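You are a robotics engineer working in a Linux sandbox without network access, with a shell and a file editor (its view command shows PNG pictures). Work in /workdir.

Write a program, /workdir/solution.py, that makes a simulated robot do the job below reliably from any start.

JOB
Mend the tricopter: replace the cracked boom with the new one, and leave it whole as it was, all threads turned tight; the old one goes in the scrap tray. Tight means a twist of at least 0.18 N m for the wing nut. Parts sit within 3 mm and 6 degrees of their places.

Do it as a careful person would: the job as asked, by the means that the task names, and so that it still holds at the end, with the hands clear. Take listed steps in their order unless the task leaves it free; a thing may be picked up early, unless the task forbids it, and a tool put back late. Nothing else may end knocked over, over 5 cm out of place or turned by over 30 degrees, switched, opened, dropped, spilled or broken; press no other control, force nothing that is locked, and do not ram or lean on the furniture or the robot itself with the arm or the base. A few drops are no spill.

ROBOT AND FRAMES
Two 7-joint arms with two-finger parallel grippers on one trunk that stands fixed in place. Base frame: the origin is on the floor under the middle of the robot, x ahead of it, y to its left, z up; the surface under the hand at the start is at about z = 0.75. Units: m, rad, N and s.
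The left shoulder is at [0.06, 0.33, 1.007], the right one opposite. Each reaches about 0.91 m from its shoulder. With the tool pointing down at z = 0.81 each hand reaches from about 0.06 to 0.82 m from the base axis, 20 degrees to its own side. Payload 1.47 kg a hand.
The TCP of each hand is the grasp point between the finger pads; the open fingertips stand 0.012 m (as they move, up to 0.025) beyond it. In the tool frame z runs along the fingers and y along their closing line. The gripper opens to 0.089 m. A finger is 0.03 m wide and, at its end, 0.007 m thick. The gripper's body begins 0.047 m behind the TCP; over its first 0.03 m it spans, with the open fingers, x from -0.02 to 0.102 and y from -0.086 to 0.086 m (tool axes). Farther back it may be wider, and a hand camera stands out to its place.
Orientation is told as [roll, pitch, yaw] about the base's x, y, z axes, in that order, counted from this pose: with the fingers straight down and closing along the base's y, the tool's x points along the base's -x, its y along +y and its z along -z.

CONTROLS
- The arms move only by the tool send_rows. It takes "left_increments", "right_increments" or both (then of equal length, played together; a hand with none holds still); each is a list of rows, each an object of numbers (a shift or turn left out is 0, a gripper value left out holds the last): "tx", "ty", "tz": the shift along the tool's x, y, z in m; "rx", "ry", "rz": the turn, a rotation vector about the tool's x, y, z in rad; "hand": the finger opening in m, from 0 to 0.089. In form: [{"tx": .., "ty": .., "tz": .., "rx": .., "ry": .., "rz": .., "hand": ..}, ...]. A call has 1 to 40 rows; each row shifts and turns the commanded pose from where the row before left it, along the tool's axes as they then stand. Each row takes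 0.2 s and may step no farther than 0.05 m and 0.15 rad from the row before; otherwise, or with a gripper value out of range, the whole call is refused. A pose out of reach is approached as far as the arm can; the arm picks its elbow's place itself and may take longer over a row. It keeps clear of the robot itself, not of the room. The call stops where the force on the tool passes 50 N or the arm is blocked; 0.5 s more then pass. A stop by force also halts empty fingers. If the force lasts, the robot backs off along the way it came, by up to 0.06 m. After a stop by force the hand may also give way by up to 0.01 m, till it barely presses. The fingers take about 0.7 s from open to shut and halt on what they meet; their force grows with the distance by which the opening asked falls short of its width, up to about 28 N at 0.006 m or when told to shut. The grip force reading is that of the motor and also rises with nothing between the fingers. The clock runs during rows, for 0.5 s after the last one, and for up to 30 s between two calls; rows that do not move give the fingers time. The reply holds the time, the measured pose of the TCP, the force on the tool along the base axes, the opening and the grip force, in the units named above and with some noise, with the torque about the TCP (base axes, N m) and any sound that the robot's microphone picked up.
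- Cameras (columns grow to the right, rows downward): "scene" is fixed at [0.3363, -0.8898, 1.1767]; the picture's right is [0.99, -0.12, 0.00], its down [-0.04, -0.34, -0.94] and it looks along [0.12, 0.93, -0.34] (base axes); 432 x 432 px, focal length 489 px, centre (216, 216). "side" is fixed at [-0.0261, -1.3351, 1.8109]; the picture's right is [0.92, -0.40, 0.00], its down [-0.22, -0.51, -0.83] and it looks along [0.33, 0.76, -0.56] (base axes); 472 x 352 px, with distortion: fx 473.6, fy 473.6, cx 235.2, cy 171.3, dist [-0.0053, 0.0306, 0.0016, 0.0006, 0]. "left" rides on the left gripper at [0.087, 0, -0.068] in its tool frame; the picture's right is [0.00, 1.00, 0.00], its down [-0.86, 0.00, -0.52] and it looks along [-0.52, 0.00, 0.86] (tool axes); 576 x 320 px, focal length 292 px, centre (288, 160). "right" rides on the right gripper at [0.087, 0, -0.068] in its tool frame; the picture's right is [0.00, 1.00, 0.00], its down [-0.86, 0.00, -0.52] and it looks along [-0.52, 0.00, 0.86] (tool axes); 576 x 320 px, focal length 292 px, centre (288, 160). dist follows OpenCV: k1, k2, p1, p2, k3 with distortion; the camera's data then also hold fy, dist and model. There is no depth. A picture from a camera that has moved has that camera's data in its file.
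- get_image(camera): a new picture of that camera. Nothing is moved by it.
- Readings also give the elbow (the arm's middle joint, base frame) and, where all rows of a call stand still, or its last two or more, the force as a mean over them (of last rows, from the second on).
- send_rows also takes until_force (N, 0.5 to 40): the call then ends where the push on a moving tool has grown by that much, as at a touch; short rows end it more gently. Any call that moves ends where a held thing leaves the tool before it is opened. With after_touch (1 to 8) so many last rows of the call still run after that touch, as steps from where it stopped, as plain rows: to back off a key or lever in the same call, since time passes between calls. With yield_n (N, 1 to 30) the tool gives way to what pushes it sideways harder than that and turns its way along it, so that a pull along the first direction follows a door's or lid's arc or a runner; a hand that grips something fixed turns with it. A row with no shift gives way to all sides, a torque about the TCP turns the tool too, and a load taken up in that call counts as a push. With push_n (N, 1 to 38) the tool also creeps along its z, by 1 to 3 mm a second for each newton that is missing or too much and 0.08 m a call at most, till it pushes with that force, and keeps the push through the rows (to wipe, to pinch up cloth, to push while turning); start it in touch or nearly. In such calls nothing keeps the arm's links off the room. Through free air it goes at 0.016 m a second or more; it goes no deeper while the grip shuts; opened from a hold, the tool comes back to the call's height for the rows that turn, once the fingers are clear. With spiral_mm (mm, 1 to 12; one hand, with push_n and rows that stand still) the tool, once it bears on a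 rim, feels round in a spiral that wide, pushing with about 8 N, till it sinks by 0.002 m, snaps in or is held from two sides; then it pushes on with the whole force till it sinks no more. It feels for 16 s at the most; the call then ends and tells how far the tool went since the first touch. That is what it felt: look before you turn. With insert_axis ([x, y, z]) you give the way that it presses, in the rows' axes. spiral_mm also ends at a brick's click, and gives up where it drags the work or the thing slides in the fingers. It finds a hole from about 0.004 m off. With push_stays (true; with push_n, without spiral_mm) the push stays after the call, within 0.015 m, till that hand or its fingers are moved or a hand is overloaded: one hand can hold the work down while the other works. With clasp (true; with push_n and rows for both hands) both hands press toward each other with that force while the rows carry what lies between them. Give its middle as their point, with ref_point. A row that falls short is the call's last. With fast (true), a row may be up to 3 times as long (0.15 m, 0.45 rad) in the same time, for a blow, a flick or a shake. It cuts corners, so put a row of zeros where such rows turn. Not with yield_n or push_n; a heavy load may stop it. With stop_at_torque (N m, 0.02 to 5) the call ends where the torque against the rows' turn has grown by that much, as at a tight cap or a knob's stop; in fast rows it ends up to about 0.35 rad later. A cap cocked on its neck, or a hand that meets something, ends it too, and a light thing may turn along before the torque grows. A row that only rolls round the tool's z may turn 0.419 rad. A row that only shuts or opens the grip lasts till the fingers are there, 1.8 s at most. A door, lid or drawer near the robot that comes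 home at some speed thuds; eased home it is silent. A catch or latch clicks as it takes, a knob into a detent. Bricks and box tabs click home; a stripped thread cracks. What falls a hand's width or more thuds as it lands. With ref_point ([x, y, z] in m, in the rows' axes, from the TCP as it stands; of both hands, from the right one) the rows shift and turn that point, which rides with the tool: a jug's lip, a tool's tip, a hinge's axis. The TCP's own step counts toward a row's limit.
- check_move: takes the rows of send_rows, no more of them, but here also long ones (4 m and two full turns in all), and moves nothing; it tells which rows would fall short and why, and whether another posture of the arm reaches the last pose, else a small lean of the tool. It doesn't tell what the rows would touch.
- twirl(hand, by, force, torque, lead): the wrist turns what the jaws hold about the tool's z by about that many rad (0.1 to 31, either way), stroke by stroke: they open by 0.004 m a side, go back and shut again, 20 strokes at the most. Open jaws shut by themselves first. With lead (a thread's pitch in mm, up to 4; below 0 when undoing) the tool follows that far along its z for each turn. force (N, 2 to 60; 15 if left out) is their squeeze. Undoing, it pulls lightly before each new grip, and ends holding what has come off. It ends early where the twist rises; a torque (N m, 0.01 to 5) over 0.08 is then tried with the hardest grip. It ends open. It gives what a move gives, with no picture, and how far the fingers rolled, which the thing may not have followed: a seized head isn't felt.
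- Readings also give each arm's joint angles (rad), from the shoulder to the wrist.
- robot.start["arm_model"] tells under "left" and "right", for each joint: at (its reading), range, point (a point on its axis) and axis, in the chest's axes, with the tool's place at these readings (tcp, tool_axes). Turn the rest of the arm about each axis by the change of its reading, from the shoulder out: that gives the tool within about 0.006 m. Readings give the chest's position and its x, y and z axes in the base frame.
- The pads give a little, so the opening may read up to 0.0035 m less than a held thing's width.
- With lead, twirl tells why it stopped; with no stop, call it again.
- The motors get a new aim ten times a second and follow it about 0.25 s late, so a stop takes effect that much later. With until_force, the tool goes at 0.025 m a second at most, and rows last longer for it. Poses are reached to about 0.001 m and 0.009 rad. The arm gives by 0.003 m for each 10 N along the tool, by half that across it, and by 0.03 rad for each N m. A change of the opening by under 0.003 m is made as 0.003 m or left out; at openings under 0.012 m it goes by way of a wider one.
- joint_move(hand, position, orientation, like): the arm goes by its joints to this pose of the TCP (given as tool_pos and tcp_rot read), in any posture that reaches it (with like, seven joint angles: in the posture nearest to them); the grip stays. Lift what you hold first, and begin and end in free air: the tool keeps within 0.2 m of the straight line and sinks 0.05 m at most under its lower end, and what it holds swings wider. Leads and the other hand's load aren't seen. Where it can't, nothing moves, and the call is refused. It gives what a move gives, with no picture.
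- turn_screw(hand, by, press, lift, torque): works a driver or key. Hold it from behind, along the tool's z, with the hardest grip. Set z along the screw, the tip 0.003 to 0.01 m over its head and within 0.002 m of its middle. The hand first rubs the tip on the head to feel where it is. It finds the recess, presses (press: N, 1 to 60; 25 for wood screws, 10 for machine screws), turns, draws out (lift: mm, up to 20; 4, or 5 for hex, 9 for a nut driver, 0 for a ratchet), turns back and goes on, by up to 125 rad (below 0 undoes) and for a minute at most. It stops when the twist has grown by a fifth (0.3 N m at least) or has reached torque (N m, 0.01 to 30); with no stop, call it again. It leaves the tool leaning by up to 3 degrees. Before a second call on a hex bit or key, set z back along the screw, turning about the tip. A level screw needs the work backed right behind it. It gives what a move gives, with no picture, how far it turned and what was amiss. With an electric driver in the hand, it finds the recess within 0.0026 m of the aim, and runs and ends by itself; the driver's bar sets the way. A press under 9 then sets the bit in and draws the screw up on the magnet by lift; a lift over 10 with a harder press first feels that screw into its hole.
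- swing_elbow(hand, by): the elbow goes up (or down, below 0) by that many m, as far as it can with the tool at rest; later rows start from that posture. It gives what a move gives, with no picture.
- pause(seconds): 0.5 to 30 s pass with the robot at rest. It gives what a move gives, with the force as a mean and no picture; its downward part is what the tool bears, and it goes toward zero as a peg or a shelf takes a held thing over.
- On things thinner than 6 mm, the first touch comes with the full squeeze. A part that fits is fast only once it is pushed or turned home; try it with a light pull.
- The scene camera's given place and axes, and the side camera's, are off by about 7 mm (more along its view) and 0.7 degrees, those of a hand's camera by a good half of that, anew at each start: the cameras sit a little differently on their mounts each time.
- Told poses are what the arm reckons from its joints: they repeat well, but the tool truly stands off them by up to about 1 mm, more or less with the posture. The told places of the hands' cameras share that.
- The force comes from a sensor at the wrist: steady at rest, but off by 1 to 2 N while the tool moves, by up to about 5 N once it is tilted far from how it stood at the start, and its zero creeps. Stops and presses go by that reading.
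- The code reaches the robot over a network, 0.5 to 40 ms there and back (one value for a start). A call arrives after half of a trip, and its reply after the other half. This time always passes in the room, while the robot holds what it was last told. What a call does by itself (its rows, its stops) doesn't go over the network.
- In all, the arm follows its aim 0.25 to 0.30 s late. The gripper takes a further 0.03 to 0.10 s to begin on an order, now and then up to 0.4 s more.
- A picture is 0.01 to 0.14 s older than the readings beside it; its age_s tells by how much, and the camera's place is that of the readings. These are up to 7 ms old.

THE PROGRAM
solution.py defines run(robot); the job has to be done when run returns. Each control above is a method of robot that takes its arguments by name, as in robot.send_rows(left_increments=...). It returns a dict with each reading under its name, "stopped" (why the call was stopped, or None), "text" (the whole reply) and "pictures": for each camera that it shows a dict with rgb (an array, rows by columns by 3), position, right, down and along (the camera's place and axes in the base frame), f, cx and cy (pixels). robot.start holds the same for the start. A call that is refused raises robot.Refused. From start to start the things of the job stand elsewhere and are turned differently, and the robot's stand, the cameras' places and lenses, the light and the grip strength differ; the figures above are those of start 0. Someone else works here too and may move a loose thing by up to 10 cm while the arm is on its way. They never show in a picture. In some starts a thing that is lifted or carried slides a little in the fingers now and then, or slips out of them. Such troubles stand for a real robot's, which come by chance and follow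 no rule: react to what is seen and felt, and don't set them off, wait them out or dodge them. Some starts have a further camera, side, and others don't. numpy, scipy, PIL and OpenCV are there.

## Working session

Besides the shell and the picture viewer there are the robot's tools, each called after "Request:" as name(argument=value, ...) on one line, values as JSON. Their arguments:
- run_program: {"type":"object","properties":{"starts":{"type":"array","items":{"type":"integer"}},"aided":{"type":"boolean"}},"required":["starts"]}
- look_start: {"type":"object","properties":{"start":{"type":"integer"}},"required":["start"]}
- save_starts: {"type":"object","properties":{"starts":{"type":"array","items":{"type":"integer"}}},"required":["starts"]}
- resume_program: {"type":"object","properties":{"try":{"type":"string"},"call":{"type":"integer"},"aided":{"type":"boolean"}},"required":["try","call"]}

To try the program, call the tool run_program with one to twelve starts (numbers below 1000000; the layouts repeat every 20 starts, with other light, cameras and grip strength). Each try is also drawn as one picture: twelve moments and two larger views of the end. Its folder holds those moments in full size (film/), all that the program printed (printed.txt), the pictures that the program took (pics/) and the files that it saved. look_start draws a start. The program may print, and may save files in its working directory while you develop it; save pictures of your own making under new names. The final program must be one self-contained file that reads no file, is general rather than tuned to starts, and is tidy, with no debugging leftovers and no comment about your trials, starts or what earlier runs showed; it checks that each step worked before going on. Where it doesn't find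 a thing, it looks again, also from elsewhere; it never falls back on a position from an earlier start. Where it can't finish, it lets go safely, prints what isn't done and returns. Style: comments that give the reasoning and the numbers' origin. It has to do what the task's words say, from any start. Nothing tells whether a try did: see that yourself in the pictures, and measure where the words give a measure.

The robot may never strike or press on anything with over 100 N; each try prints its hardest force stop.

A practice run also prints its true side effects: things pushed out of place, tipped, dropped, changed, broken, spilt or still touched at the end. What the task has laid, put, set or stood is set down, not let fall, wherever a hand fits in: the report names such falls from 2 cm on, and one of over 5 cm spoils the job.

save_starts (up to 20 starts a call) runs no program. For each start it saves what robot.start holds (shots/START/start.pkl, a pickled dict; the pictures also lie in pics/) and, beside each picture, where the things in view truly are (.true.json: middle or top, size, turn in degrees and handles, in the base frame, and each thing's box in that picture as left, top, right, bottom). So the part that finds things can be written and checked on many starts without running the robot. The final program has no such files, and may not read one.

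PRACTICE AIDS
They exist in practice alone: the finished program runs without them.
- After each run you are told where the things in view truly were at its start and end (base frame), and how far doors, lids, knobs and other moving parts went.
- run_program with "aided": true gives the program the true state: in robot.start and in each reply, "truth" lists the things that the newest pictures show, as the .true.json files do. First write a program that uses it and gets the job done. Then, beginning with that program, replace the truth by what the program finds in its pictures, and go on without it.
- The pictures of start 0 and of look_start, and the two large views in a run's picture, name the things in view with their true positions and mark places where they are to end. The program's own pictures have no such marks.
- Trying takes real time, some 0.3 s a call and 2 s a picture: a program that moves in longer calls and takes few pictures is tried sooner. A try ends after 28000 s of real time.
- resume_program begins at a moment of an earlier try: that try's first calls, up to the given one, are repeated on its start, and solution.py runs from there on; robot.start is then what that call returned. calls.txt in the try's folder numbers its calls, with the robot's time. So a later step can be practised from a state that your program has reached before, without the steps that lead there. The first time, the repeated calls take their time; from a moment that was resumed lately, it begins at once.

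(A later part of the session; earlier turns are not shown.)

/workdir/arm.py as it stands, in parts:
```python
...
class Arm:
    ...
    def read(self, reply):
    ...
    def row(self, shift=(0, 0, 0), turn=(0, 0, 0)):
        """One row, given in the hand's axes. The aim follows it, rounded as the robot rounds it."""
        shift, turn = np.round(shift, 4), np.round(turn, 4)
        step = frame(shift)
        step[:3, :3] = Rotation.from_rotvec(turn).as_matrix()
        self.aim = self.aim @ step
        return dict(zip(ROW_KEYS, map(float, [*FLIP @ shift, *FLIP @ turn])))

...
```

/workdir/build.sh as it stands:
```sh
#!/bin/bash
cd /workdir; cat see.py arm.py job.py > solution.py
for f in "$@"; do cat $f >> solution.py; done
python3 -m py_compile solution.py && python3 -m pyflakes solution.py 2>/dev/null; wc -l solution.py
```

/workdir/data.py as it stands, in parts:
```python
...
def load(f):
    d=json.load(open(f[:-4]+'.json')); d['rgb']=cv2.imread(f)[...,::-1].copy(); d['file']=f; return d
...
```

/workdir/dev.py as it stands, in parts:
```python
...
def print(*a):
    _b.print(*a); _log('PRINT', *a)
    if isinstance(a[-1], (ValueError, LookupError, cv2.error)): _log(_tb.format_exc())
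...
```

Request:
run_program(starts=[64,72,75,76,77,78,79,80,81,82,83,84], aided=true)

```text
start 64: the program ran to its end; ended at 606 s after 383 calls; force stops 0; side effects: none; picture: runs/053_start64/film.png
truly, at the start (base frame, m): tricopter hub middle [0.543, -0.132, 0.769], turned -144.0 degrees; boom middle [0.673, -0.412, 0.774], turned 113.0 degrees; boom middle [0.608, -0.22, 0.774], turned -54.0 degrees; boom middle [0.593, -0.083, 0.774], turned 66.0 degrees; clamp disc middle [0.561, -0.156, 0.774], turned -144.0 degrees; wing nut middle [0.561, -0.156, 0.791], turned -144.0 degrees; cracked boom middle [0.482, -0.164, 0.774], turned -174.0 degrees; tri scrap top [0.525, 0.119, 0.754], turned -92.0 degrees; scrap tray middle [0.525, 0.119, 0.765], turned -92.0 degrees
truly, at the end (base frame, m): tricopter hub middle [0.544, -0.13, 0.769], turned -144.0 degrees; boom middle [0.482, -0.164, 0.774], turned -172.0 degrees; boom middle [0.608, -0.218, 0.774], turned -54.0 degrees; boom middle [0.594, -0.081, 0.774], turned 65.0 degrees; clamp disc middle [0.561, -0.153, 0.774], turned -144.0 degrees; wing nut middle [0.561, -0.154, 0.791], turned -98.0 degrees; cracked boom middle [0.528, 0.118, 0.778], turned -92.0 degrees; tri scrap top [0.525, 0.119, 0.754], turned -92.0 degrees; receiver card middle [0.552, -0.735, 0.775], turned 180.0 degrees
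Trying again: it slipped out of the fingers (injected)
The tricopter is mended.

start 72: the program ran to its end; ended at 578 s after 369 calls; force stops 0; side effects: none; picture: runs/053_start72/film.png
truly, at the start (base frame, m): tricopter hub middle [0.578, -0.093, 0.769], turned -28.0 degrees; boom middle [0.379, -0.285, 0.774], turned -21.0 degrees; boom middle [0.629, 0.003, 0.774], turned 62.0 degrees; boom middle [0.512, -0.07, 0.774], turned -178.0 degrees; clamp disc middle [0.592, -0.067, 0.774], turned -28.0 degrees; wing nut middle [0.592, -0.067, 0.791], turned -28.0 degrees; cracked boom middle [0.634, -0.134, 0.774], turned -58.0 degrees; tri scrap top [0.453, 0.18, 0.754], turned -95.0 degrees; scrap tray middle [0.453, 0.18, 0.765], turned -95.0 degrees
truly, at the end (base frame, m): tricopter hub middle [0.571, -0.087, 0.769], turned -32.0 degrees; boom middle [0.624, -0.133, 0.774], turned -62.0 degrees; boom middle [0.628, 0.005, 0.774], turned 58.0 degrees; boom middle [0.506, -0.061, 0.774], turned 179.0 degrees; clamp disc middle [0.585, -0.062, 0.774], turned -31.0 degrees; wing nut middle [0.586, -0.062, 0.791], turned 87.0 degrees; cracked boom middle [0.441, 0.181, 0.765], turned -96.0 degrees; tri scrap top [0.453, 0.18, 0.754], turned -95.0 degrees; receiver card middle [0.552, -0.685, 0.775], turned 180.0 degrees; receiver card middle [0.552, -0.723, 0.775], turned 180.0 degrees; receiver card middle [0.552, -0.761, 0.775], turned 180.0 degrees
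Trying again: it slipped out of the fingers (injected)
Trying again: the part slipped out of the fingers
The tricopter is mended.

start 75: the program ran to its end; ended at 529 s after 345 calls; force stops 0; side effects: none; picture: runs/053_start75/film.png
truly, at the start (base frame, m): tricopter hub middle [0.487, -0.14, 0.769], turned -29.0 degrees; boom middle [0.681, -0.014, 0.774], turned 31.0 degrees; boom middle [0.541, -0.045, 0.774], turned 61.0 degrees; boom middle [0.422, -0.115, 0.774], turned -179.0 degrees; clamp disc middle [0.502, -0.115, 0.774], turned -30.0 degrees; wing nut middle [0.502, -0.114, 0.791], turned -29.0 degrees; cracked boom middle [0.542, -0.183, 0.774], turned -59.0 degrees; tri scrap top [0.476, 0.176, 0.754], turned -119.0 degrees; scrap tray middle [0.476, 0.176, 0.765], turned -119.0 degrees
truly, at the end (base frame, m): tricopter hub middle [0.491, -0.137, 0.769], turned -29.0 degrees; boom middle [0.545, -0.181, 0.774], turned -59.0 degrees; boom middle [0.544, -0.043, 0.774], turned 61.0 degrees; boom middle [0.426, -0.114, 0.774], turned -178.0 degrees; clamp disc middle [0.505, -0.113, 0.774], turned -26.0 degrees; wing nut middle [0.505, -0.112, 0.791], turned 81.0 degrees; cracked boom middle [0.476, 0.175, 0.778], turned -119.0 degrees; tri scrap top [0.476, 0.176, 0.754], turned -119.0 degrees; receiver card middle [0.552, -0.585, 0.775], turned 180.0 degrees; receiver card middle [0.552, -0.623, 0.775], turned 180.0 degrees; receiver card middle [0.552, -0.661, 0.775], turned 180.0 degrees; card holder middle [0.552, -0.665, 0.757], turned -90.0 degrees; timer cover middle [0.649, -0.645, 0.769], turned -87.0 degrees
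Trying again: it slipped out of the fingers (injected)
The tricopter is mended.

start 76: the program ran to its end; ended at 679 s after 466 calls; force stops 0; side effects: none; picture: runs/053_start76/film.png
truly, at the start (base frame, m): tricopter hub middle [0.539, -0.01, 0.769], turned -120.0 degrees; boom middle [0.399, -0.321, 0.774], turned -20.0 degrees; boom middle [0.633, -0.064, 0.774], turned -30.0 degrees; boom middle [0.564, 0.055, 0.774], turned 90.0 degrees; clamp disc middle [0.564, -0.024, 0.774], turned -120.0 degrees; wing nut middle [0.564, -0.024, 0.791], turned -120.0 degrees; cracked boom middle [0.496, -0.064, 0.774], turned -150.0 degrees; tri scrap top [0.56, 0.266, 0.754], turned -98.0 degrees; scrap tray middle [0.56, 0.266, 0.765], turned -98.0 degrees
truly, at the end (base frame, m): tricopter hub middle [0.542, -0.001, 0.769], turned -119.0 degrees; boom middle [0.501, -0.057, 0.774], turned -146.0 degrees; boom middle [0.637, -0.054, 0.774], turned -30.0 degrees; boom middle [0.566, 0.065, 0.774], turned 91.0 degrees; clamp disc middle [0.567, -0.015, 0.774], turned -120.0 degrees; wing nut middle [0.567, -0.015, 0.791], turned -97.0 degrees; cracked boom middle [0.558, 0.268, 0.778], turned -98.0 degrees; tri scrap top [0.56, 0.266, 0.754], turned -98.0 degrees; receiver card middle [0.602, -0.635, 0.775], turned 180.0 degrees; receiver card middle [0.602, -0.673, 0.775], turned 180.0 degrees; receiver card middle [0.602, -0.711, 0.775], turned 180.0 degrees
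Trying again: the part slipped out of the fingers
Trying again: it slipped out of the fingers (injected)
Trying again: the part slipped out of the fingers
Trying again: the part slipped out of the fingers
The tricopter is mended.

start 77: the program ran to its end; ended at 496 s after 350 calls; force stops 0; side effects: none; picture: runs/053_start77/film.png
truly, at the start (base frame, m): tricopter hub middle [0.481, -0.093, 0.769], turned -65.0 degrees; boom middle [0.662, -0.209, 0.774], turned 45.0 degrees; boom middle [0.58, -0.047, 0.774], turned 25.0 degrees; boom middle [0.443, -0.035, 0.774], turned 145.0 degrees; clamp disc middle [0.508, -0.081, 0.774], turned -65.0 degrees; wing nut middle [0.508, -0.081, 0.791], turned -65.0 degrees; cracked boom middle [0.501, -0.16, 0.774], turned -95.0 degrees; tri scrap top [0.581, 0.153, 0.754], turned -33.0 degrees; scrap tray middle [0.581, 0.153, 0.765], turned -33.0 degrees
truly, at the end (base frame, m): tricopter hub middle [0.484, -0.092, 0.769], turned -65.0 degrees; boom middle [0.504, -0.158, 0.774], turned -95.0 degrees; boom middle [0.583, -0.046, 0.774], turned 25.0 degrees; boom middle [0.445, -0.034, 0.774], turned 146.0 degrees; clamp disc middle [0.51, -0.079, 0.774], turned -64.0 degrees; wing nut middle [0.511, -0.079, 0.791], turned 77.0 degrees; cracked boom middle [0.575, 0.145, 0.778], turned 147.0 degrees; tri scrap top [0.581, 0.153, 0.754], turned -33.0 degrees; receiver card middle [0.552, -0.585, 0.775], turned 180.0 degrees; receiver card middle [0.552, -0.623, 0.775], turned 180.0 degrees; receiver card middle [0.552, -0.661, 0.775], turned 180.0 degrees; card holder middle [0.552, -0.665, 0.757], turned -90.0 degrees; timer cover middle [0.649, -0.645, 0.769], turned -87.0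 degrees
Trying again: it slipped out of the fingers (injected)
The tricopter is mended.

start 78: the program ran to its end; ended at 543 s after 364 calls; force stops 0; side effects: none; picture: runs/053_start78/film.png
truly, at the start (base frame, m): tricopter hub middle [0.587, 0.078, 0.769], turned -168.0 degrees; boom middle [0.541, -0.334, 0.774], turned -152.0 degrees; boom middle [0.61, -0.029, 0.774], turned -78.0 degrees; boom middle [0.653, 0.102, 0.774], turned 42.0 degrees; clamp disc middle [0.593, 0.049, 0.774], turned -168.0 degrees; wing nut middle [0.593, 0.049, 0.791], turned -168.0 degrees; cracked boom middle [0.518, 0.074, 0.774], turned 162.0 degrees; tri scrap top [0.612, 0.318, 0.754], turned -72.0 degrees; scrap tray middle [0.612, 0.318, 0.765], turned -72.0 degrees; leaflet middle [0.863, -0.009, 0.883], turned -92.0 degrees
truly, at the end (base frame, m): tricopter hub middle [0.586, 0.076, 0.769], turned -168.0 degrees; boom middle [0.516, 0.071, 0.774], turned 164.0 degrees; boom middle [0.61, -0.03, 0.774], turned -77.0 degrees; boom middle [0.651, 0.101, 0.774], turned 42.0 degrees; clamp disc middle [0.592, 0.049, 0.774], turned -167.0 degrees; wing nut middle [0.592, 0.048, 0.791], turned -88.0 degrees; cracked boom middle [0.614, 0.316, 0.778], turned 108.0 degrees; tri scrap top [0.612, 0.318, 0.754], turned -72.0 degrees; receiver card middle [0.552, -0.585, 0.775], turned 180.0 degrees; receiver card middle [0.552, -0.623, 0.775], turned 180.0 degrees; receiver card middle [0.552, -0.661, 0.775], turned 180.0 degrees; card holder middle [0.552, -0.665, 0.757], turned -90.0 degrees; timer cover middle [0.649, -0.645, 0.769], turned -87.0 degrees
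Trying again: it slipped out of the fingers (injected)
The tricopter is mended.

start 79: the program ran to its end; ended at 567 s after 379 calls; force stops 0; side effects: none; picture: runs/053_start79/film.png
truly, at the start (base frame, m): tricopter hub middle [0.471, -0.199, 0.769], turned -99.0 degrees; boom middle [0.65, -0.357, 0.774], turned -35.0 degrees; boom middle [0.578, -0.215, 0.774], turned -9.0 degrees; boom middle [0.471, -0.129, 0.774], turned 111.0 degrees; clamp disc middle [0.5, -0.203, 0.774], turned -99.0 degrees; wing nut middle [0.5, -0.203, 0.791], turned -99.0 degrees; cracked boom middle [0.45, -0.265, 0.774], turned -129.0 degrees; tri scrap top [0.669, -0.021, 0.754], turned 97.0 degrees; scrap tray middle [0.669, -0.021, 0.765], turned 97.0 degrees
truly, at the end (base frame, m): tricopter hub middle [0.475, -0.197, 0.769], turned -98.0 degrees; boom middle [0.454, -0.264, 0.774], turned -128.0 degrees; boom middle [0.582, -0.214, 0.774], turned -10.0 degrees; boom middle [0.474, -0.128, 0.774], turned 112.0 degrees; clamp disc middle [0.503, -0.201, 0.774], turned -97.0 degrees; wing nut middle [0.504, -0.202, 0.791], turned -107.0 degrees; cracked boom middle [0.669, -0.022, 0.778], turned -84.0 degrees; tri scrap top [0.669, -0.021, 0.754], turned 97.0 degrees
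Trying again: it slipped out of the fingers (injected)
The tricopter is mended.

start 80: the program ran to its end; ended at 624 s after 421 calls; force stops 0; side effects: none; picture: runs/053_start80/film.png
truly, at the start (base frame, m): tricopter hub middle [0.412, -0.032, 0.769], turned -110.0 degrees; boom middle [0.51, -0.319, 0.774], turned 38.0 degrees; boom middle [0.515, -0.068, 0.774], turned -20.0 degrees; boom middle [0.425, 0.036, 0.774], turned 100.0 degrees; clamp disc middle [0.44, -0.042, 0.774], turned -110.0 degrees; wing nut middle [0.44, -0.042, 0.791], turned -110.0 degrees; cracked boom middle [0.379, -0.093, 0.774], turned -140.0 degrees; tri scrap top [0.623, 0.141, 0.754], turned 94.0 degrees; scrap tray middle [0.623, 0.141, 0.765], turned 94.0 degrees
truly, at the end (base frame, m): tricopter hub middle [0.41, -0.035, 0.769], turned -110.0 degrees; boom middle [0.378, -0.097, 0.774], turned -138.0 degrees; boom middle [0.513, -0.071, 0.774], turned -19.0 degrees; boom middle [0.424, 0.034, 0.774], turned 99.0 degrees; clamp disc middle [0.437, -0.045, 0.774], turned -110.0 degrees; wing nut middle [0.437, -0.045, 0.791], turned -95.0 degrees; cracked boom middle [0.623, 0.143, 0.778], turned 94.0 degrees; tri scrap top [0.623, 0.141, 0.754], turned 94.0 degrees; receiver card middle [0.552, -0.585, 0.775], turned 180.0 degrees; receiver card middle [0.552, -0.623, 0.775], turned 180.0 degrees; receiver card middle [0.552, -0.661, 0.775], turned 180.0 degrees; card holder middle [0.552, -0.665, 0.757], turned -90.0 degrees; timer cover middle [0.649, -0.645, 0.769], turned -87.0 degrees
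Trying again: it slipped out of the fingers (injected)
The tricopter is mended.

start 81: the program ran to its end; ended at 534 s after 355 calls; force stops 0; side effects: none; picture: runs/053_start81/film.png
truly, at the start (base frame, m): tricopter hub middle [0.65, -0.198, 0.769], turned -99.0 degrees; boom middle [0.685, -0.387, 0.774], turned -161.0 degrees; boom middle [0.758, -0.215, 0.774], turned -9.0 degrees; boom middle [0.651, -0.129, 0.774], turned 111.0 degrees; clamp disc middle [0.679, -0.203, 0.774], turned -99.0 degrees; wing nut middle [0.679, -0.203, 0.791], turned -99.0 degrees; cracked boom middle [0.629, -0.265, 0.774], turned -129.0 degrees; tri scrap top [0.68, 0.149, 0.754], turned -101.0 degrees; scrap tray middle [0.68, 0.149, 0.765], turned -101.0 degrees
truly, at the end (base frame, m): tricopter hub middle [0.651, -0.194, 0.769], turned -100.0 degrees; boom middle [0.629, -0.26, 0.774], turned -128.0 degrees; boom middle [0.757, -0.213, 0.774], turned -10.0 degrees; boom middle [0.651, -0.125, 0.774], turned 111.0 degrees; clamp disc middle [0.679, -0.198, 0.774], turned -100.0 degrees; wing nut middle [0.68, -0.199, 0.791], turned -110.0 degrees; cracked boom middle [0.683, 0.151, 0.778], turned 78.0 degrees; tri scrap top [0.68, 0.149, 0.754], turned -101.0 degrees
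Trying again: it slipped out of the fingers (injected)
The tricopter is mended.

start 82: the program ran to its end; ended at 675 s after 466 calls; force stops 0; side effects: none; picture: runs/053_start82/film.png
truly, at the start (base frame, m): tricopter hub middle [0.476, -0.065, 0.769], turned -107.0 degrees; boom middle [0.585, -0.264, 0.774], turned 135.0 degrees; boom middle [0.58, -0.097, 0.774], turned -17.0 degrees; boom middle [0.486, 0.004, 0.774], turned 103.0 degrees; clamp disc middle [0.504, -0.074, 0.774], turned -107.0 degrees; wing nut middle [0.504, -0.074, 0.791], turned -107.0 degrees; cracked boom middle [0.446, -0.128, 0.774], turned -137.0 degrees; tri scrap top [0.609, 0.187, 0.754], turned -100.0 degrees; scrap tray middle [0.609, 0.187, 0.765], turned -100.0 degrees
truly, at the end (base frame, m): tricopter hub middle [0.478, -0.065, 0.769], turned -107.0 degrees; boom middle [0.449, -0.128, 0.774], turned -136.0 degrees; boom middle [0.582, -0.097, 0.774], turned -17.0 degrees; boom middle [0.487, 0.004, 0.774], turned 105.0 degrees; clamp disc middle [0.506, -0.073, 0.774], turned -106.0 degrees; wing nut middle [0.506, -0.073, 0.791], turned 95.0 degrees; cracked boom middle [0.608, 0.186, 0.778], turned 79.0 degrees; tri scrap top [0.609, 0.187, 0.754], turned -100.0 degrees
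Trying again: the part slipped out of the fingers
Trying again: the part slipped out of the fingers
Trying again: it slipped out of the fingers (injected)
Trying again: the part slipped out of the fingers
Trying again: the part slipped out of the fingers
The tricopter is mended.

start 83: the program ran to its end; ended at 540 s after 379 calls; force stops 0; side effects: none; picture: runs/053_start83/film.png
truly, at the start (base frame, m): tricopter hub middle [0.51, -0.155, 0.769], turned -102.0 degrees; boom middle [0.641, -0.018, 0.774], turned 154.0 degrees; boom middle [0.616, -0.177, 0.774], turned -12.0 degrees; boom middle [0.514, -0.086, 0.774], turned 108.0 degrees; clamp disc middle [0.539, -0.161, 0.774], turned -102.0 degrees; wing nut middle [0.539, -0.161, 0.791], turned -102.0 degrees; cracked boom middle [0.486, -0.22, 0.774], turned -132.0 degrees; tri scrap top [0.732, 0.245, 0.754], turned -112.0 degrees
truly, at the end (base frame, m): tricopter hub middle [0.514, -0.157, 0.769], turned -105.0 degrees; boom middle [0.486, -0.22, 0.774], turned -136.0 degrees; boom middle [0.62, -0.184, 0.774], turned -13.0 degrees; boom middle [0.52, -0.088, 0.774], turned 107.0 degrees; clamp disc middle [0.542, -0.165, 0.774], turned -105.0 degrees; wing nut middle [0.543, -0.165, 0.791], turned -108.0 degrees; cracked boom middle [0.736, 0.251, 0.778], turned -112.0 degrees; tri scrap top [0.732, 0.245, 0.754], turned -112.0 degrees; receiver card middle [0.602, -0.635, 0.775], turned 180.0 degrees; receiver card middle [0.602, -0.673, 0.775], turned 180.0 degrees; receiver card middle [0.602, -0.711, 0.775], turned 180.0 degrees
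Trying again: it slipped out of the fingers (injected)
The tricopter is mended.

start 84: the program ran to its end; ended at 505 s after 324 calls; force stops 0; side effects: none; picture: runs/053_start84/film.png
truly, at the start (base frame, m): tricopter hub middle [0.543, -0.132, 0.769], turned -144.0 degrees; boom middle [0.673, -0.412, 0.774], turned 113.0 degrees; boom middle [0.608, -0.22, 0.774], turned -54.0 degrees; boom middle [0.593, -0.083, 0.774], turned 66.0 degrees; clamp disc middle [0.561, -0.156, 0.774], turned -144.0 degrees; wing nut middle [0.561, -0.156, 0.791], turned -144.0 degrees; cracked boom middle [0.482, -0.164, 0.774], turned -174.0 degrees; tri scrap top [0.525, 0.119, 0.754], turned -92.0 degrees; scrap tray middle [0.525, 0.119, 0.765], turned -92.0 degrees; leaflet middle [0.843, -0.032, 0.883], turned -99.0 degrees
truly, at the end (base frame, m): tricopter hub middle [0.548, -0.129, 0.769], turned -144.0 degrees; boom middle [0.487, -0.162, 0.774], turned -172.0 degrees; boom middle [0.612, -0.217, 0.774], turned -54.0 degrees; boom middle [0.597, -0.08, 0.774], turned 67.0 degrees; clamp disc middle [0.566, -0.152, 0.774], turned 158.0 degrees; wing nut middle [0.566, -0.152, 0.791], turned -105.0 degrees; cracked boom middle [0.524, 0.119, 0.778], turned -91.0 degrees; tri scrap top [0.525, 0.119, 0.754], turned -92.0 degrees; receiver card middle [0.552, -0.735, 0.775], turned 180.0 degrees
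Trying again: it slipped out of the fingers (injected)
The tricopter is mended.
```

```bash
cd /workdir && cat > a31.py <<'EOF'
import json,glob,math,numpy as np,sys
np.set_printoptions(suppress=True,precision=1,linewidth=200)
def wrap(a,p=360): return (a+p/2)%p-p/2
def rel(r):
    T={}
    hub=[t for t in r['truth'] if t['name']=='tricopter hub']
    if not hub: return None
    h=hub[0]; y=math.radians(h['yaw']); c=np.array(h['centre'][:2])+0.02975*np.array([-math.sin(y),math.cos(y)]); y0=h['yaw']-30
    out={}
    for t in r['truth']:
        if t['name']=='boom':
            k=round(wrap(t['yaw']-y0)/120)%3; a=math.radians(y0+120*k); d=np.array(t['centre'][:2])-c
            e=np.array([d@[math.cos(a),math.sin(a)]-0.0793,d@[-math.sin(a),math.cos(a)]])*1000
            if np.hypot(*e)<10: out[k]=(*e,wrap(t['yaw']-y0-120*k))
    return out
for d in sorted(sum([glob.glob(f'runs/{n}_*') for n in sys.argv[1:]],[])):
    rec=json.load(open(d+'/rec.json')); row=[]
    for tag in ('rivet_miss','put_disc_back>disc_on_stud','tighten_nut>pinch','inspect'):
        v=[rel(r) for r in rec if tag in r['tag']]; v=[x for x in v if x and 0 in x]
        row.append(str(np.array(v[-1][0])) if v else '-')
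    print(d[5:],*[f'{s:18s}' for s in row], 'others', *[np.array(v[-1].get(k,[])) for k in (1,2)] if v else '')
print(rec[-1]['truth'][0])
EOF
python3 a31.py 048 053
```

```text
048_start51 [ 0.6 -0.7 -1. ]   [ 1.5 -1.  -1. ]   [1.1 0.2 0. ]      [ 0.9 -0.8  0. ]   others [-0.8 -1.2 -2. ] [0.5 1.7 2. ]
048_start52 [0.2 0.3 0. ]      [0.2 0.3 0. ]      [1.1 1.7 1. ]      [-0.3  1.4  2. ]   others [-0.3  0.   0. ] [0.8 1.5 2. ]
048_start53 [ 0.1 -0.2  0. ]   [ 0.1 -0.2  0. ]   [ 1.5 -0.1  1. ]   [0.7 0.5 1. ]      others [-0.5  0.1  1. ] [-0.1 -0.8 -1. ]
048_start54 [-0.6  0.6  1. ]   [0.2 0.1 1. ]      [0.7 0.8 1. ]      [ 0.2 -0.1  1. ]   others [-0.8  0.4  0. ] [1.5 1.  1. ]
048_start55 [ 0.3 -1.4 -1. ]   [-0.1 -0.3  0. ]   [0.4 0.6 1. ]      [0.4 0.6 1. ]      others [-0.7 -1.7 -2. ] [0.2 2.6 2. ]
048_start56 [ 0.9 -0.5  0. ]   [ 0.9 -0.5  0. ]   [-0.4  1.1  2. ]   [-0.4  1.1  2. ]   others [-0.3 -0.3 -1. ] [ 1.1 -0.4  0. ]
048_start57 [ 1.  -1.1  0. ]   [ 1.  -1.1  0. ]   [0.5 1.  1. ]      [0.5 1.  1. ]      others [-0.3 -1.1 -1. ] [0.5 2.8 2. ]
048_start58 [0.6 0.6 1. ]      [-0.3  0.3  1. ]   [0.5 0.8 1. ]      [0.6 0.6 0. ]      others [0.4 0.3 1. ] [-0.1  0.1  0. ]
048_start59 [-0.8  0.7  0. ]   [-0.8  0.7  0. ]   [-0.1  0.2  1. ]   [-0.2 -0.1  1. ]   others [-0.4 -0.6 -1. ] [ 1.7 -0.4  0. ]
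048_start60 [0.4 0.  1. ]      [0.4 0.  1. ]      [-0.4  0.7  1. ]   [-0.4  0.7  1. ]   others [0.7 0.8 0. ] [ 0.8 -0.2  0. ]
048_start61 [0.1 0.5 0. ]      [0.1 0.5 0. ]      [ 0.7 -0.3  0. ]   [ 0.7 -0.3  0. ]   others [ 0.1 -0.8 -1. ] [-0.1  0.8  0. ]
048_start67 [ 1.  -1.9 -1. ]   [ 1.  -1.9 -1. ]   [-0.3  1.5  2. ]   [1.1 1.4 1. ]      others [-0.3  0.3  1. ] [-0.3  2.5  2. ]
053_start64 [0.3 0.5 1. ]      [0.3 0.5 1. ]      [0.3 0.5 1. ]      [0.8 1.6 2. ]      others [-0.2  0.1  0. ] [ 0.7  0.  -1. ]
053_start72 [-0.3 -1.   0. ]   [-0.3 -1.   0. ]   [ 0.6 -1.2  0. ]   [ 1.1 -0.6  0. ]   others [-0.8  0.4  0. ] [1.4 2.  1. ]
053_start75 [ 0. -0.  0.]      [ 0. -0.  0.]      [ 0.8 -0.8  0. ]   [ 1.1 -2.1  0. ]   others [-1.1 -0.8  0. ] [0.2 1.6 1. ]
053_start76 [0.6 0.8 1. ]      [0.6 0.8 1. ]      [0.2 2.2 2. ]      [-0.4  1.1  3. ]   others [-0.3 -0.3 -1. ] [1.1 0.6 0. ]
053_start77 [-0.1 -0.2  0. ]   [-0.1 -0.2  0. ]   [-0.4 -0.1  0. ]   [-0.4 -0.1  0. ]   others [ 0.1 -0.1  0. ] [0.8 0.6 1. ]
053_start78 [ 1.2 -0.7  0. ]   [ 1.2 -0.7  0. ]   [0.8 0.4 1. ]      [0.6 0.6 2. ]      others [-0.4  1.4  1. ] [0.6 0.8 0. ]
053_start79 [ 0.5 -0.6  0. ]   [ 0.5 -0.6  0. ]   [-0.7 -0.1  1. ]   [ 1.3 -1.1  0. ]   others [-0.7 -1.9 -2. ] [-0.1  0.8  0. ]
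053_start80 [0.4 0.  1. ]      [0.4 0.  1. ]      [0.3 1.4 2. ]      [-0.1  1.2  2. ]   others [0.1 1.4 1. ] [ 1.1 -0.  -1. ]
053_start81 [ 0.1 -0.5  1. ]   [ 0.1 -0.5  1. ]   [0.4 1.2 2. ]      [ 0.3 -0.2  2. ]   others [-1.4 -0.3  0. ] [0.4 2.2 1. ]
053_start82 [ 0.2 -0.6  0. ]   [ 0.2 -0.6  0. ]   [1.2 0.6 1. ]      [-0.2  0.5  1. ]   others [-0.2 -0.2  0. ] [0.8 1.5 2. ]
053_start83 [-0.1 -0.1  0. ]   [-0.1 -0.1  0. ]   [ 1.3 -1.   0. ]   [-0.1 -1.  -1. ]   others [0.3 1.4 2. ] [0.7 2.1 2. ]
053_start84 [ 0.6 -1.6  0. ]   [ 0.6 -1.6  0. ]   [-0.2  1.7  2. ]   [-0.3  0.7  2. ]   others [-0.2  0.1  0. ] [0.3 0.9 1. ]
{'name': 'tricopter hub', 'centre': [0.548, -0.129, 0.769], 'size': [0.1, 0.145, 0.038], 'yaw': -144.0, 'tilt': 0, 'foot_top_z': [0.75, 0.788]}
```

```bash
cd /workdir && sed -n '/^# ====.*shapes\|^def prism/,/^def seat/p' see.py | head -60; cat > a32.py <<'EOF'
exec(open('a31.py').read().split('for d in sorted')[0])
def hubc(r):
    h=[t for t in r['truth'] if t['name']=='tricopter hub']
    if not h: return None
    h=h[0]; y=math.radians(h['yaw']); return np.array([*(1000*(np.array(h['centre'][:2])+0.02975*np.array([-math.sin(y),math.cos(y)]))),h['yaw']])
tags=('calibrate','take_nut_off>park','take_disc_off>park','rivet_miss','put_disc_back>disc_on_stud','screw_nut_on>regrip','square_disc','inspect')
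print(tags)
for d in sorted(sum([glob.glob(f'runs/{n}_*') for n in sys.argv[1:]],[])):
    rec=json.load(open(d+'/rec.json')); row=[]; h0=None
    for tag in tags[:]:
        tg={'take_nut_off>park':'take_disc_off>disc_on_stud','take_disc_off>park':'scrap_old_boom>fetch'}.get(tag,tag)
        v=[r for r in rec if tg in r['tag'] and hubc(r) is not None]
        if not v: row.append('-'); continue
        r=v[0] if tag in('screw_nut_on>regrip','take_disc_off>park') else v[-1]; h=hubc(r); h0=h if h0 is None else h0; x=rel(r)
        row.append('%3.0f%3.0f%3.0f|'%tuple(h-h0)+''.join('%2.0f'%x[k][2] if k in x else ' .' for k in range(3)))
    print(d[10:],*[f'{s:17s}' for s in row])
EOF
python3 a32.py 048 053
```

```text
def prism(base, shift):
    """Faces of a convex polygon drawn out along shift, each as (corners, outward normal); the two ends first."""
    sides = [np.array([a, b, b + shift, a + shift]) for a, b in zip(base, np.roll(base, -1, 0))]
    middle, faces = base.mean(0) + shift / 2, []
    for face in (base, base + shift, *sides):
        normal = np.cross(face[1] - face[0], face[2] - face[1])
        faces.append((face, normal * np.sign(normal @ (face[0] - middle)) / np.linalg.norm(normal)))
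    return faces


# ================================================================ the parts
# The numbers here are the kit's dimensions. A part is a few convex pieces, each given by its corners in the part's
# own frame, whose origin lies in the plane that the part stands on.

# The hub is a dark hexagonal plate with the stud in its middle and guide walls round three seats. Its x axis runs
# along the cracked boom's seat; the purple battery sticks out 60 degrees clockwise of that.
DISC_Z, NUT_Z, STUD_Z = 0.018, 0.030, 0.038         # undersides of the fitted disc and nut, and the stud's top
PITCH = 0.001                                       # of the M6 stud
PIN_R = 0.021                                       # from the stud to each boom's pin
PLATE = drum(0.050, (0.0, 0.006), 6, phase=math.pi / 6)
BATTERY = place(turned(-THIRD / 2), box((0.046, 0.1), (-0.02, 0.02), (0.0, 0.032)))
BATTERY_TOP = place(turned(-THIRD / 2), box(np.arange(0.05, 0.1, 0.004), (-0.01, 0, 0.01), (0.028,)))
GUIDES = [place(turned(k * THIRD), box((0.012, 0.05), (-0.01, 0.01), (0.0, 0.013))) for k in range(3)]
HUB = [PLATE, BATTERY, drum(0.004, (0.0, STUD_Z), 8), *GUIDES]

# A boom is a wooden stick, 12 mm square, that stands on its pin (the origin) and on a foot under the motor. The
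# pin's head shows on top as a rivet. From above, the stick's outer end is hidden by black wiring and the motor.
WOOD = box((-0.009, 0.074), (-0.006, 0.006), (0.006, 0.018))
TAIL = box((0.074, 0.125), (-0.006, 0.006), (0.006, 0.018))
NECK = box((0.074, 0.099), (-0.006, 0.006), (0.006, 0.022))
MOTOR = drum(0.014, (0.019, 0.038), 12, x=0.111)
FOOT = box((0.099, 0.123), (-0.017, 0.017), (0.0, 0.006))
BOOM = (WOOD, NECK, MOTOR, FOOT)
RIVET = np.array([0.0, 0.0, 0.018])

# The clamp disc is orange, with six dark dots on either face.
DISC = drum(0.0275, (0.0, 0.012))
DOTS = ring(0.0198, 0.012, 6)

# The wing nut is bright steel: a round body and two flat wings in its x-z plane, 35 mm from tip to tip.
WING = np.array([(7, -2, 3.5), (12.5, -2, 7), (17.6, -2, 13), (17.6, -2, 19.5), (14, -2, 22), (10, -2, 20),
                 (6.7, -2, 12.5)]) / 1000
NUT_SOLIDS = [prism(ring(0.0083, 0, 12), 0.0115 * UP)] + \
    [prism(WING * (side, 1, 1), np.array([0, 0.004, 0])) for side in (-1, 1)]
NUT = np.vstack([face for solid in NUT_SOLIDS for face, _ in solid[:2]])

# The scrap tray is red.
TRAY_FLOOR = 0.004
TRAY = box((-0.1, 0.1), (-0.05, 0.05), (0.0, 0.03))
TRAY_WALLS = [box((-0.1, 0.1), (0.046 * s, 0.05 * s), (0.0, 0.03)) for s in (-1, 1)] + \
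    [box((0.096 * s, 0.1 * s), (-0.05, 0.05), (0.0, 0.03)) for s in (-1, 1)]


def seat(hub, k=0):
('calibrate', 'take_nut_off>park', 'take_disc_off>park', 'rivet_miss', 'put_disc_back>disc_on_stud', 'screw_nut_on>regrip', 'square_disc', 'inspect')
tart51   0  0  0| . 0 0    0  4  2| .-2-1    1  4  2| .-2-1    1  4  2|-1-2-1    1  5  2|-1-2 0    3  5  1| 0-1 1    1  6  1| 0-2 2    2  6  1| 0-2 2 
tart52   0  0  0| . 0 0    1  2  1| .-1 0    1  2  1| .-1 0    1  2  1| 0-2 0    1  2  1| 0-2 0    0  5  0| 1-1 2   -1  5  0| 1-1 2   -1  4  0| 2 0 2 
tart53   0  0  0| . 0 0   -1 -2  0| . 0-1   -1 -2  0| . 0-1    0 -2  0| 0 0-1    0 -2  0| 0 0-1    0 -1  0| 1 0-1   -2 -2  0| 1 1-2   -2 -3  0| 1 1-1 
tart54   0  0  0| . 0 0    0  0  1| .-2-1    1  0  1| .-2-1    0  0  1| 1-2-1    1  0  1| 1-2-1    2  0  0| 2-1 1    2  0  0| 1 0 0    2 -1  0| 1 0 1 
tart55   0  0  0| . 0 0    2 -1  1| .-1-2    2 -1  1| .-1-2    2 -1  1|-1-1-2    2 -1  0| 0 0-1    0  2  0| 0-1 1   -2  4  0| 1-2 2   -2  6  0| 1-2 2 
tart56   0  0  0| . 0 0    1  2  2| .-2-1    1  2  2| .-2-1    2 -0  2| 0-2-1    2 -0  2| 0-2-1    0  2  1| 2-1 0    1  2  1| 2-1 1    0  1  1| 2-1 0 
tart57   0  0  0| . 0 0    2 -2  1| .-1-2    2 -2  1| .-1-2    2 -1  1| 0-1-2    2 -1  1| 0-1-2    1  1  0| 1-1 0    1  3  0| 1-2 1    2  4  0| 1-1 2 
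tart58   0  0  0| . 0 0    2  0  1| .-1-1    2  1  1| .-1-1    1  1  0| 1 0 0    0  1  0| 1 0 0    1  0  0| 0 0 0   -1 -0 -1| 1 2 1    0 -1  0| 0 1 0 
tart59   0  0  0| . 0 0   -1  1  1| .-1-1   -1  1  1| .-1-1    3 -1  3| 0-2-1    3 -1  3| 0-2-1    4 -1  2| 1-1 0    4 -2  2| 1-1 0    5 -1  3| 1-1 0 
tart60   0  0  0| . 0 0    1  1  1| .-1 0    1  1  1| .-1 0    2  1  1| 1-1 0    2  1  1| 1-1 0    2  1  1| 1-2 0    1  1  1| 1-1 0    1  0  1| 1 0 0 
tart61   0  0  0| . 0 0   -1  1  1| .-1-2   -1  1  1| .-1-2   -1  1  1| 0-1-2   -1  1  1| 0-1-2    0  1  1| 0-2-1    1  2  1| 0-1 0    2 -0  1| 0-1 0 
tart67   0  0  0| . 0 0   -2 -2  1| .-1-2   -1 -1  1| .-1-2   -1 -1  1|-1-1-2   -1 -1  1|-1-1-2   -1 -0 -1| 1 2 1   -0  0 -2| 2 2 3   -2  2 -1| 1 1 2 
tart64   0  0  0| . 0 0    0  0  1| .-1-1    0  1  1| .-1-1    0  0  1| 1 0-1    0  0  1| 1 0-1    0  2  0| 3 0 0    0  2  1| 1-1-1    1  2  0| 2 0-1 
tart72   0  0  0| . 0 0   -1  2  2| .-2-2   -1  2  2| .-2-2   -3  3 -4| 0 3 2   -3  3 -4| 0 3 2   -4  4 -3|-1 1 1   -7  4 -3| 0-1 1   -5  5 -4| 0 0 1 
tart75   0  0  0| . 0 0    1  1  1| .-2-1    1  0  1| .-2-1    1  0  1| 0-2-1    1  0  1| 0-2-1    2  1  0| 0 0 0    3  2  0| 0 0 1    4  3  0| 0 0 1 
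tart76   0  0  0| . 0 0    3  3  3| .-2-2    3  3  3| .-2-2    3  3  2| 1-1-1    3  3  2| 1-1-1    2  3  1| 2 0 1    3  7  2| 2-2 0    3  9  1| 3-1 0 
tart77   0  0  0| . 0 0   -0 -1  1| .-1-2   -0 -1  1| .-1-2    1 -1  1| 0-1-2    1 -1  1| 0-1-1    1  1  1| 0-2 0    2  1  0| 0 0 1    3  1  0| 0 0 1 
tart78   0  0  0| . 0 0    2 -2  2| .-2-1    2 -2  2| .-2-1    2 -3  2| 0-2-1    2 -3  2| 0-2-1    2 -2  1| 2-1 0    1 -2  1| 1 0 0   -1 -2  0| 2 1 0 
tart79   0  0  0| . 0 0    0  1  1| .-1 0    0  2  1| .-1 0    1  2  2| 0-2-1    1  2  2| 0-2-1    2  3  1| 1-1 1    2  2  1| 1-1 0    4  3  1| 0-2 0 
tart80   0  0  0| . 0 0   -1 -1  2| .-1-2   -1 -2  1| . 0-1    0 -2  1| 1 0-1    0 -2  1| 1 0-1    0 -2  1| 1 0-1   -2 -1  1| 2 0-2   -2 -3  0| 2 1-1 
tart81   0  0  0| . 0 0    0  3  1| .-2-1    0  3  1| .-2-1    0  2  0| 1-1 0    0  2  0| 1-1 0   -0  3 -1| 2-1 2   -1  2 -1| 2 0 1    1  3 -1| 2 0 1 
tart82   0  0  0| . 0 0    0  2  2| .-2-1    0  0  1| .-1 0    0  1  1| 0-1 0    0  1  1| 0-1 0    1  3  0| 2-1 1    2  3  0| 1-1 2    2  0  0| 1 0 2 
tart83   0  0  0| . 0 0    1 -1  0| . 0 0    1 -1  0| . 0 0    0 -2  0| 0 1 0    0 -2  0| 0 1 0    2  0 -3| 2 2 2    5 -4 -3| 0 3 3    4 -4 -3|-1 2 2 
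tart84   0  0  0| . 0 0    2  2  2| .-1-2    1  1  1| . 0-1    2  2  2| 0-1-2    2  2  2| 0-1-1    3  1  1| 1 0 0    3  2  0| 2 1 1    5  3  0| 2 0 1 
```

```bash
cd /workdir && ./build.sh && sed -n 1,29p solution.py && grep -n -i -E "trial|\bruns?\b|\bstarts\b|practice|debug|truth|open\(|tuned|layout" solution.py | cut -c1-150
```

```text
2207 solution.py
"""Mend the tricopter: swap its cracked boom for the new one.

The three booms sit with a pin each in the hub, under a clamp disc that a wing nut holds down on a stud. So the
order is: nut off, disc off, cracked boom into the scrap tray, new boom in, disc on, nut on and tight.

All places come from the two hand cameras. They give no depth, but the table's height is felt first and the parts'
shapes are known, so a part's outline in one picture fixes its pose. Each part is looked at again just before it is
gripped, and each step is checked by sight or by feel. A step that goes wrong is begun again from what is then seen.

Units are m, rad and N. Sections: frames, the parts, pictures, finding each part, the arms, the job.
"""
import math
from collections import namedtuple

import cv2
import numpy as np
from scipy import ndimage
from scipy.optimize import least_squares
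from scipy.spatial.transform import Rotation

# ================================================================ frames
# A pose is a 4 x 4 matrix in the base frame. A hand's pose follows the robot's roll, pitch and yaw: its z points
# up, against the fingers, its y along their closing line and its x the way that its camera looks.

FLIP = np.diag([-1.0, 1.0, -1.0])       # from a hand's axes to the tool axes that rows are given in
UP = np.array([0.0, 0.0, 1.0])
THIRD = 2 * math.pi / 3


136:# The hub is a dark hexagonal plate with the stud in its middle and guide walls round three seats. Its x axis runs
315:        Tray, disc and wood are all warm colours and differ in hue, which runs from 0 (red) to 1 (yellow).
911:        self.resting = side == 'right'      # out of the other arm's way; the left hand starts over the work
1312:            self.turn_in_the_open(arm, goal, high, step)
1320:        """Bring the arm over the goal in its plain posture. A move by the joints may sag 5 cm, so it starts higher."""
1328:    def turn_in_the_open(self, arm, goal, z, step):
2078:        """Run the nut down to two turns short of where it was, which leaves the disc free to be turned."""
2122:        A stroke that has got that far runs on to near the wrist's end.
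2187:def run(robot):
```

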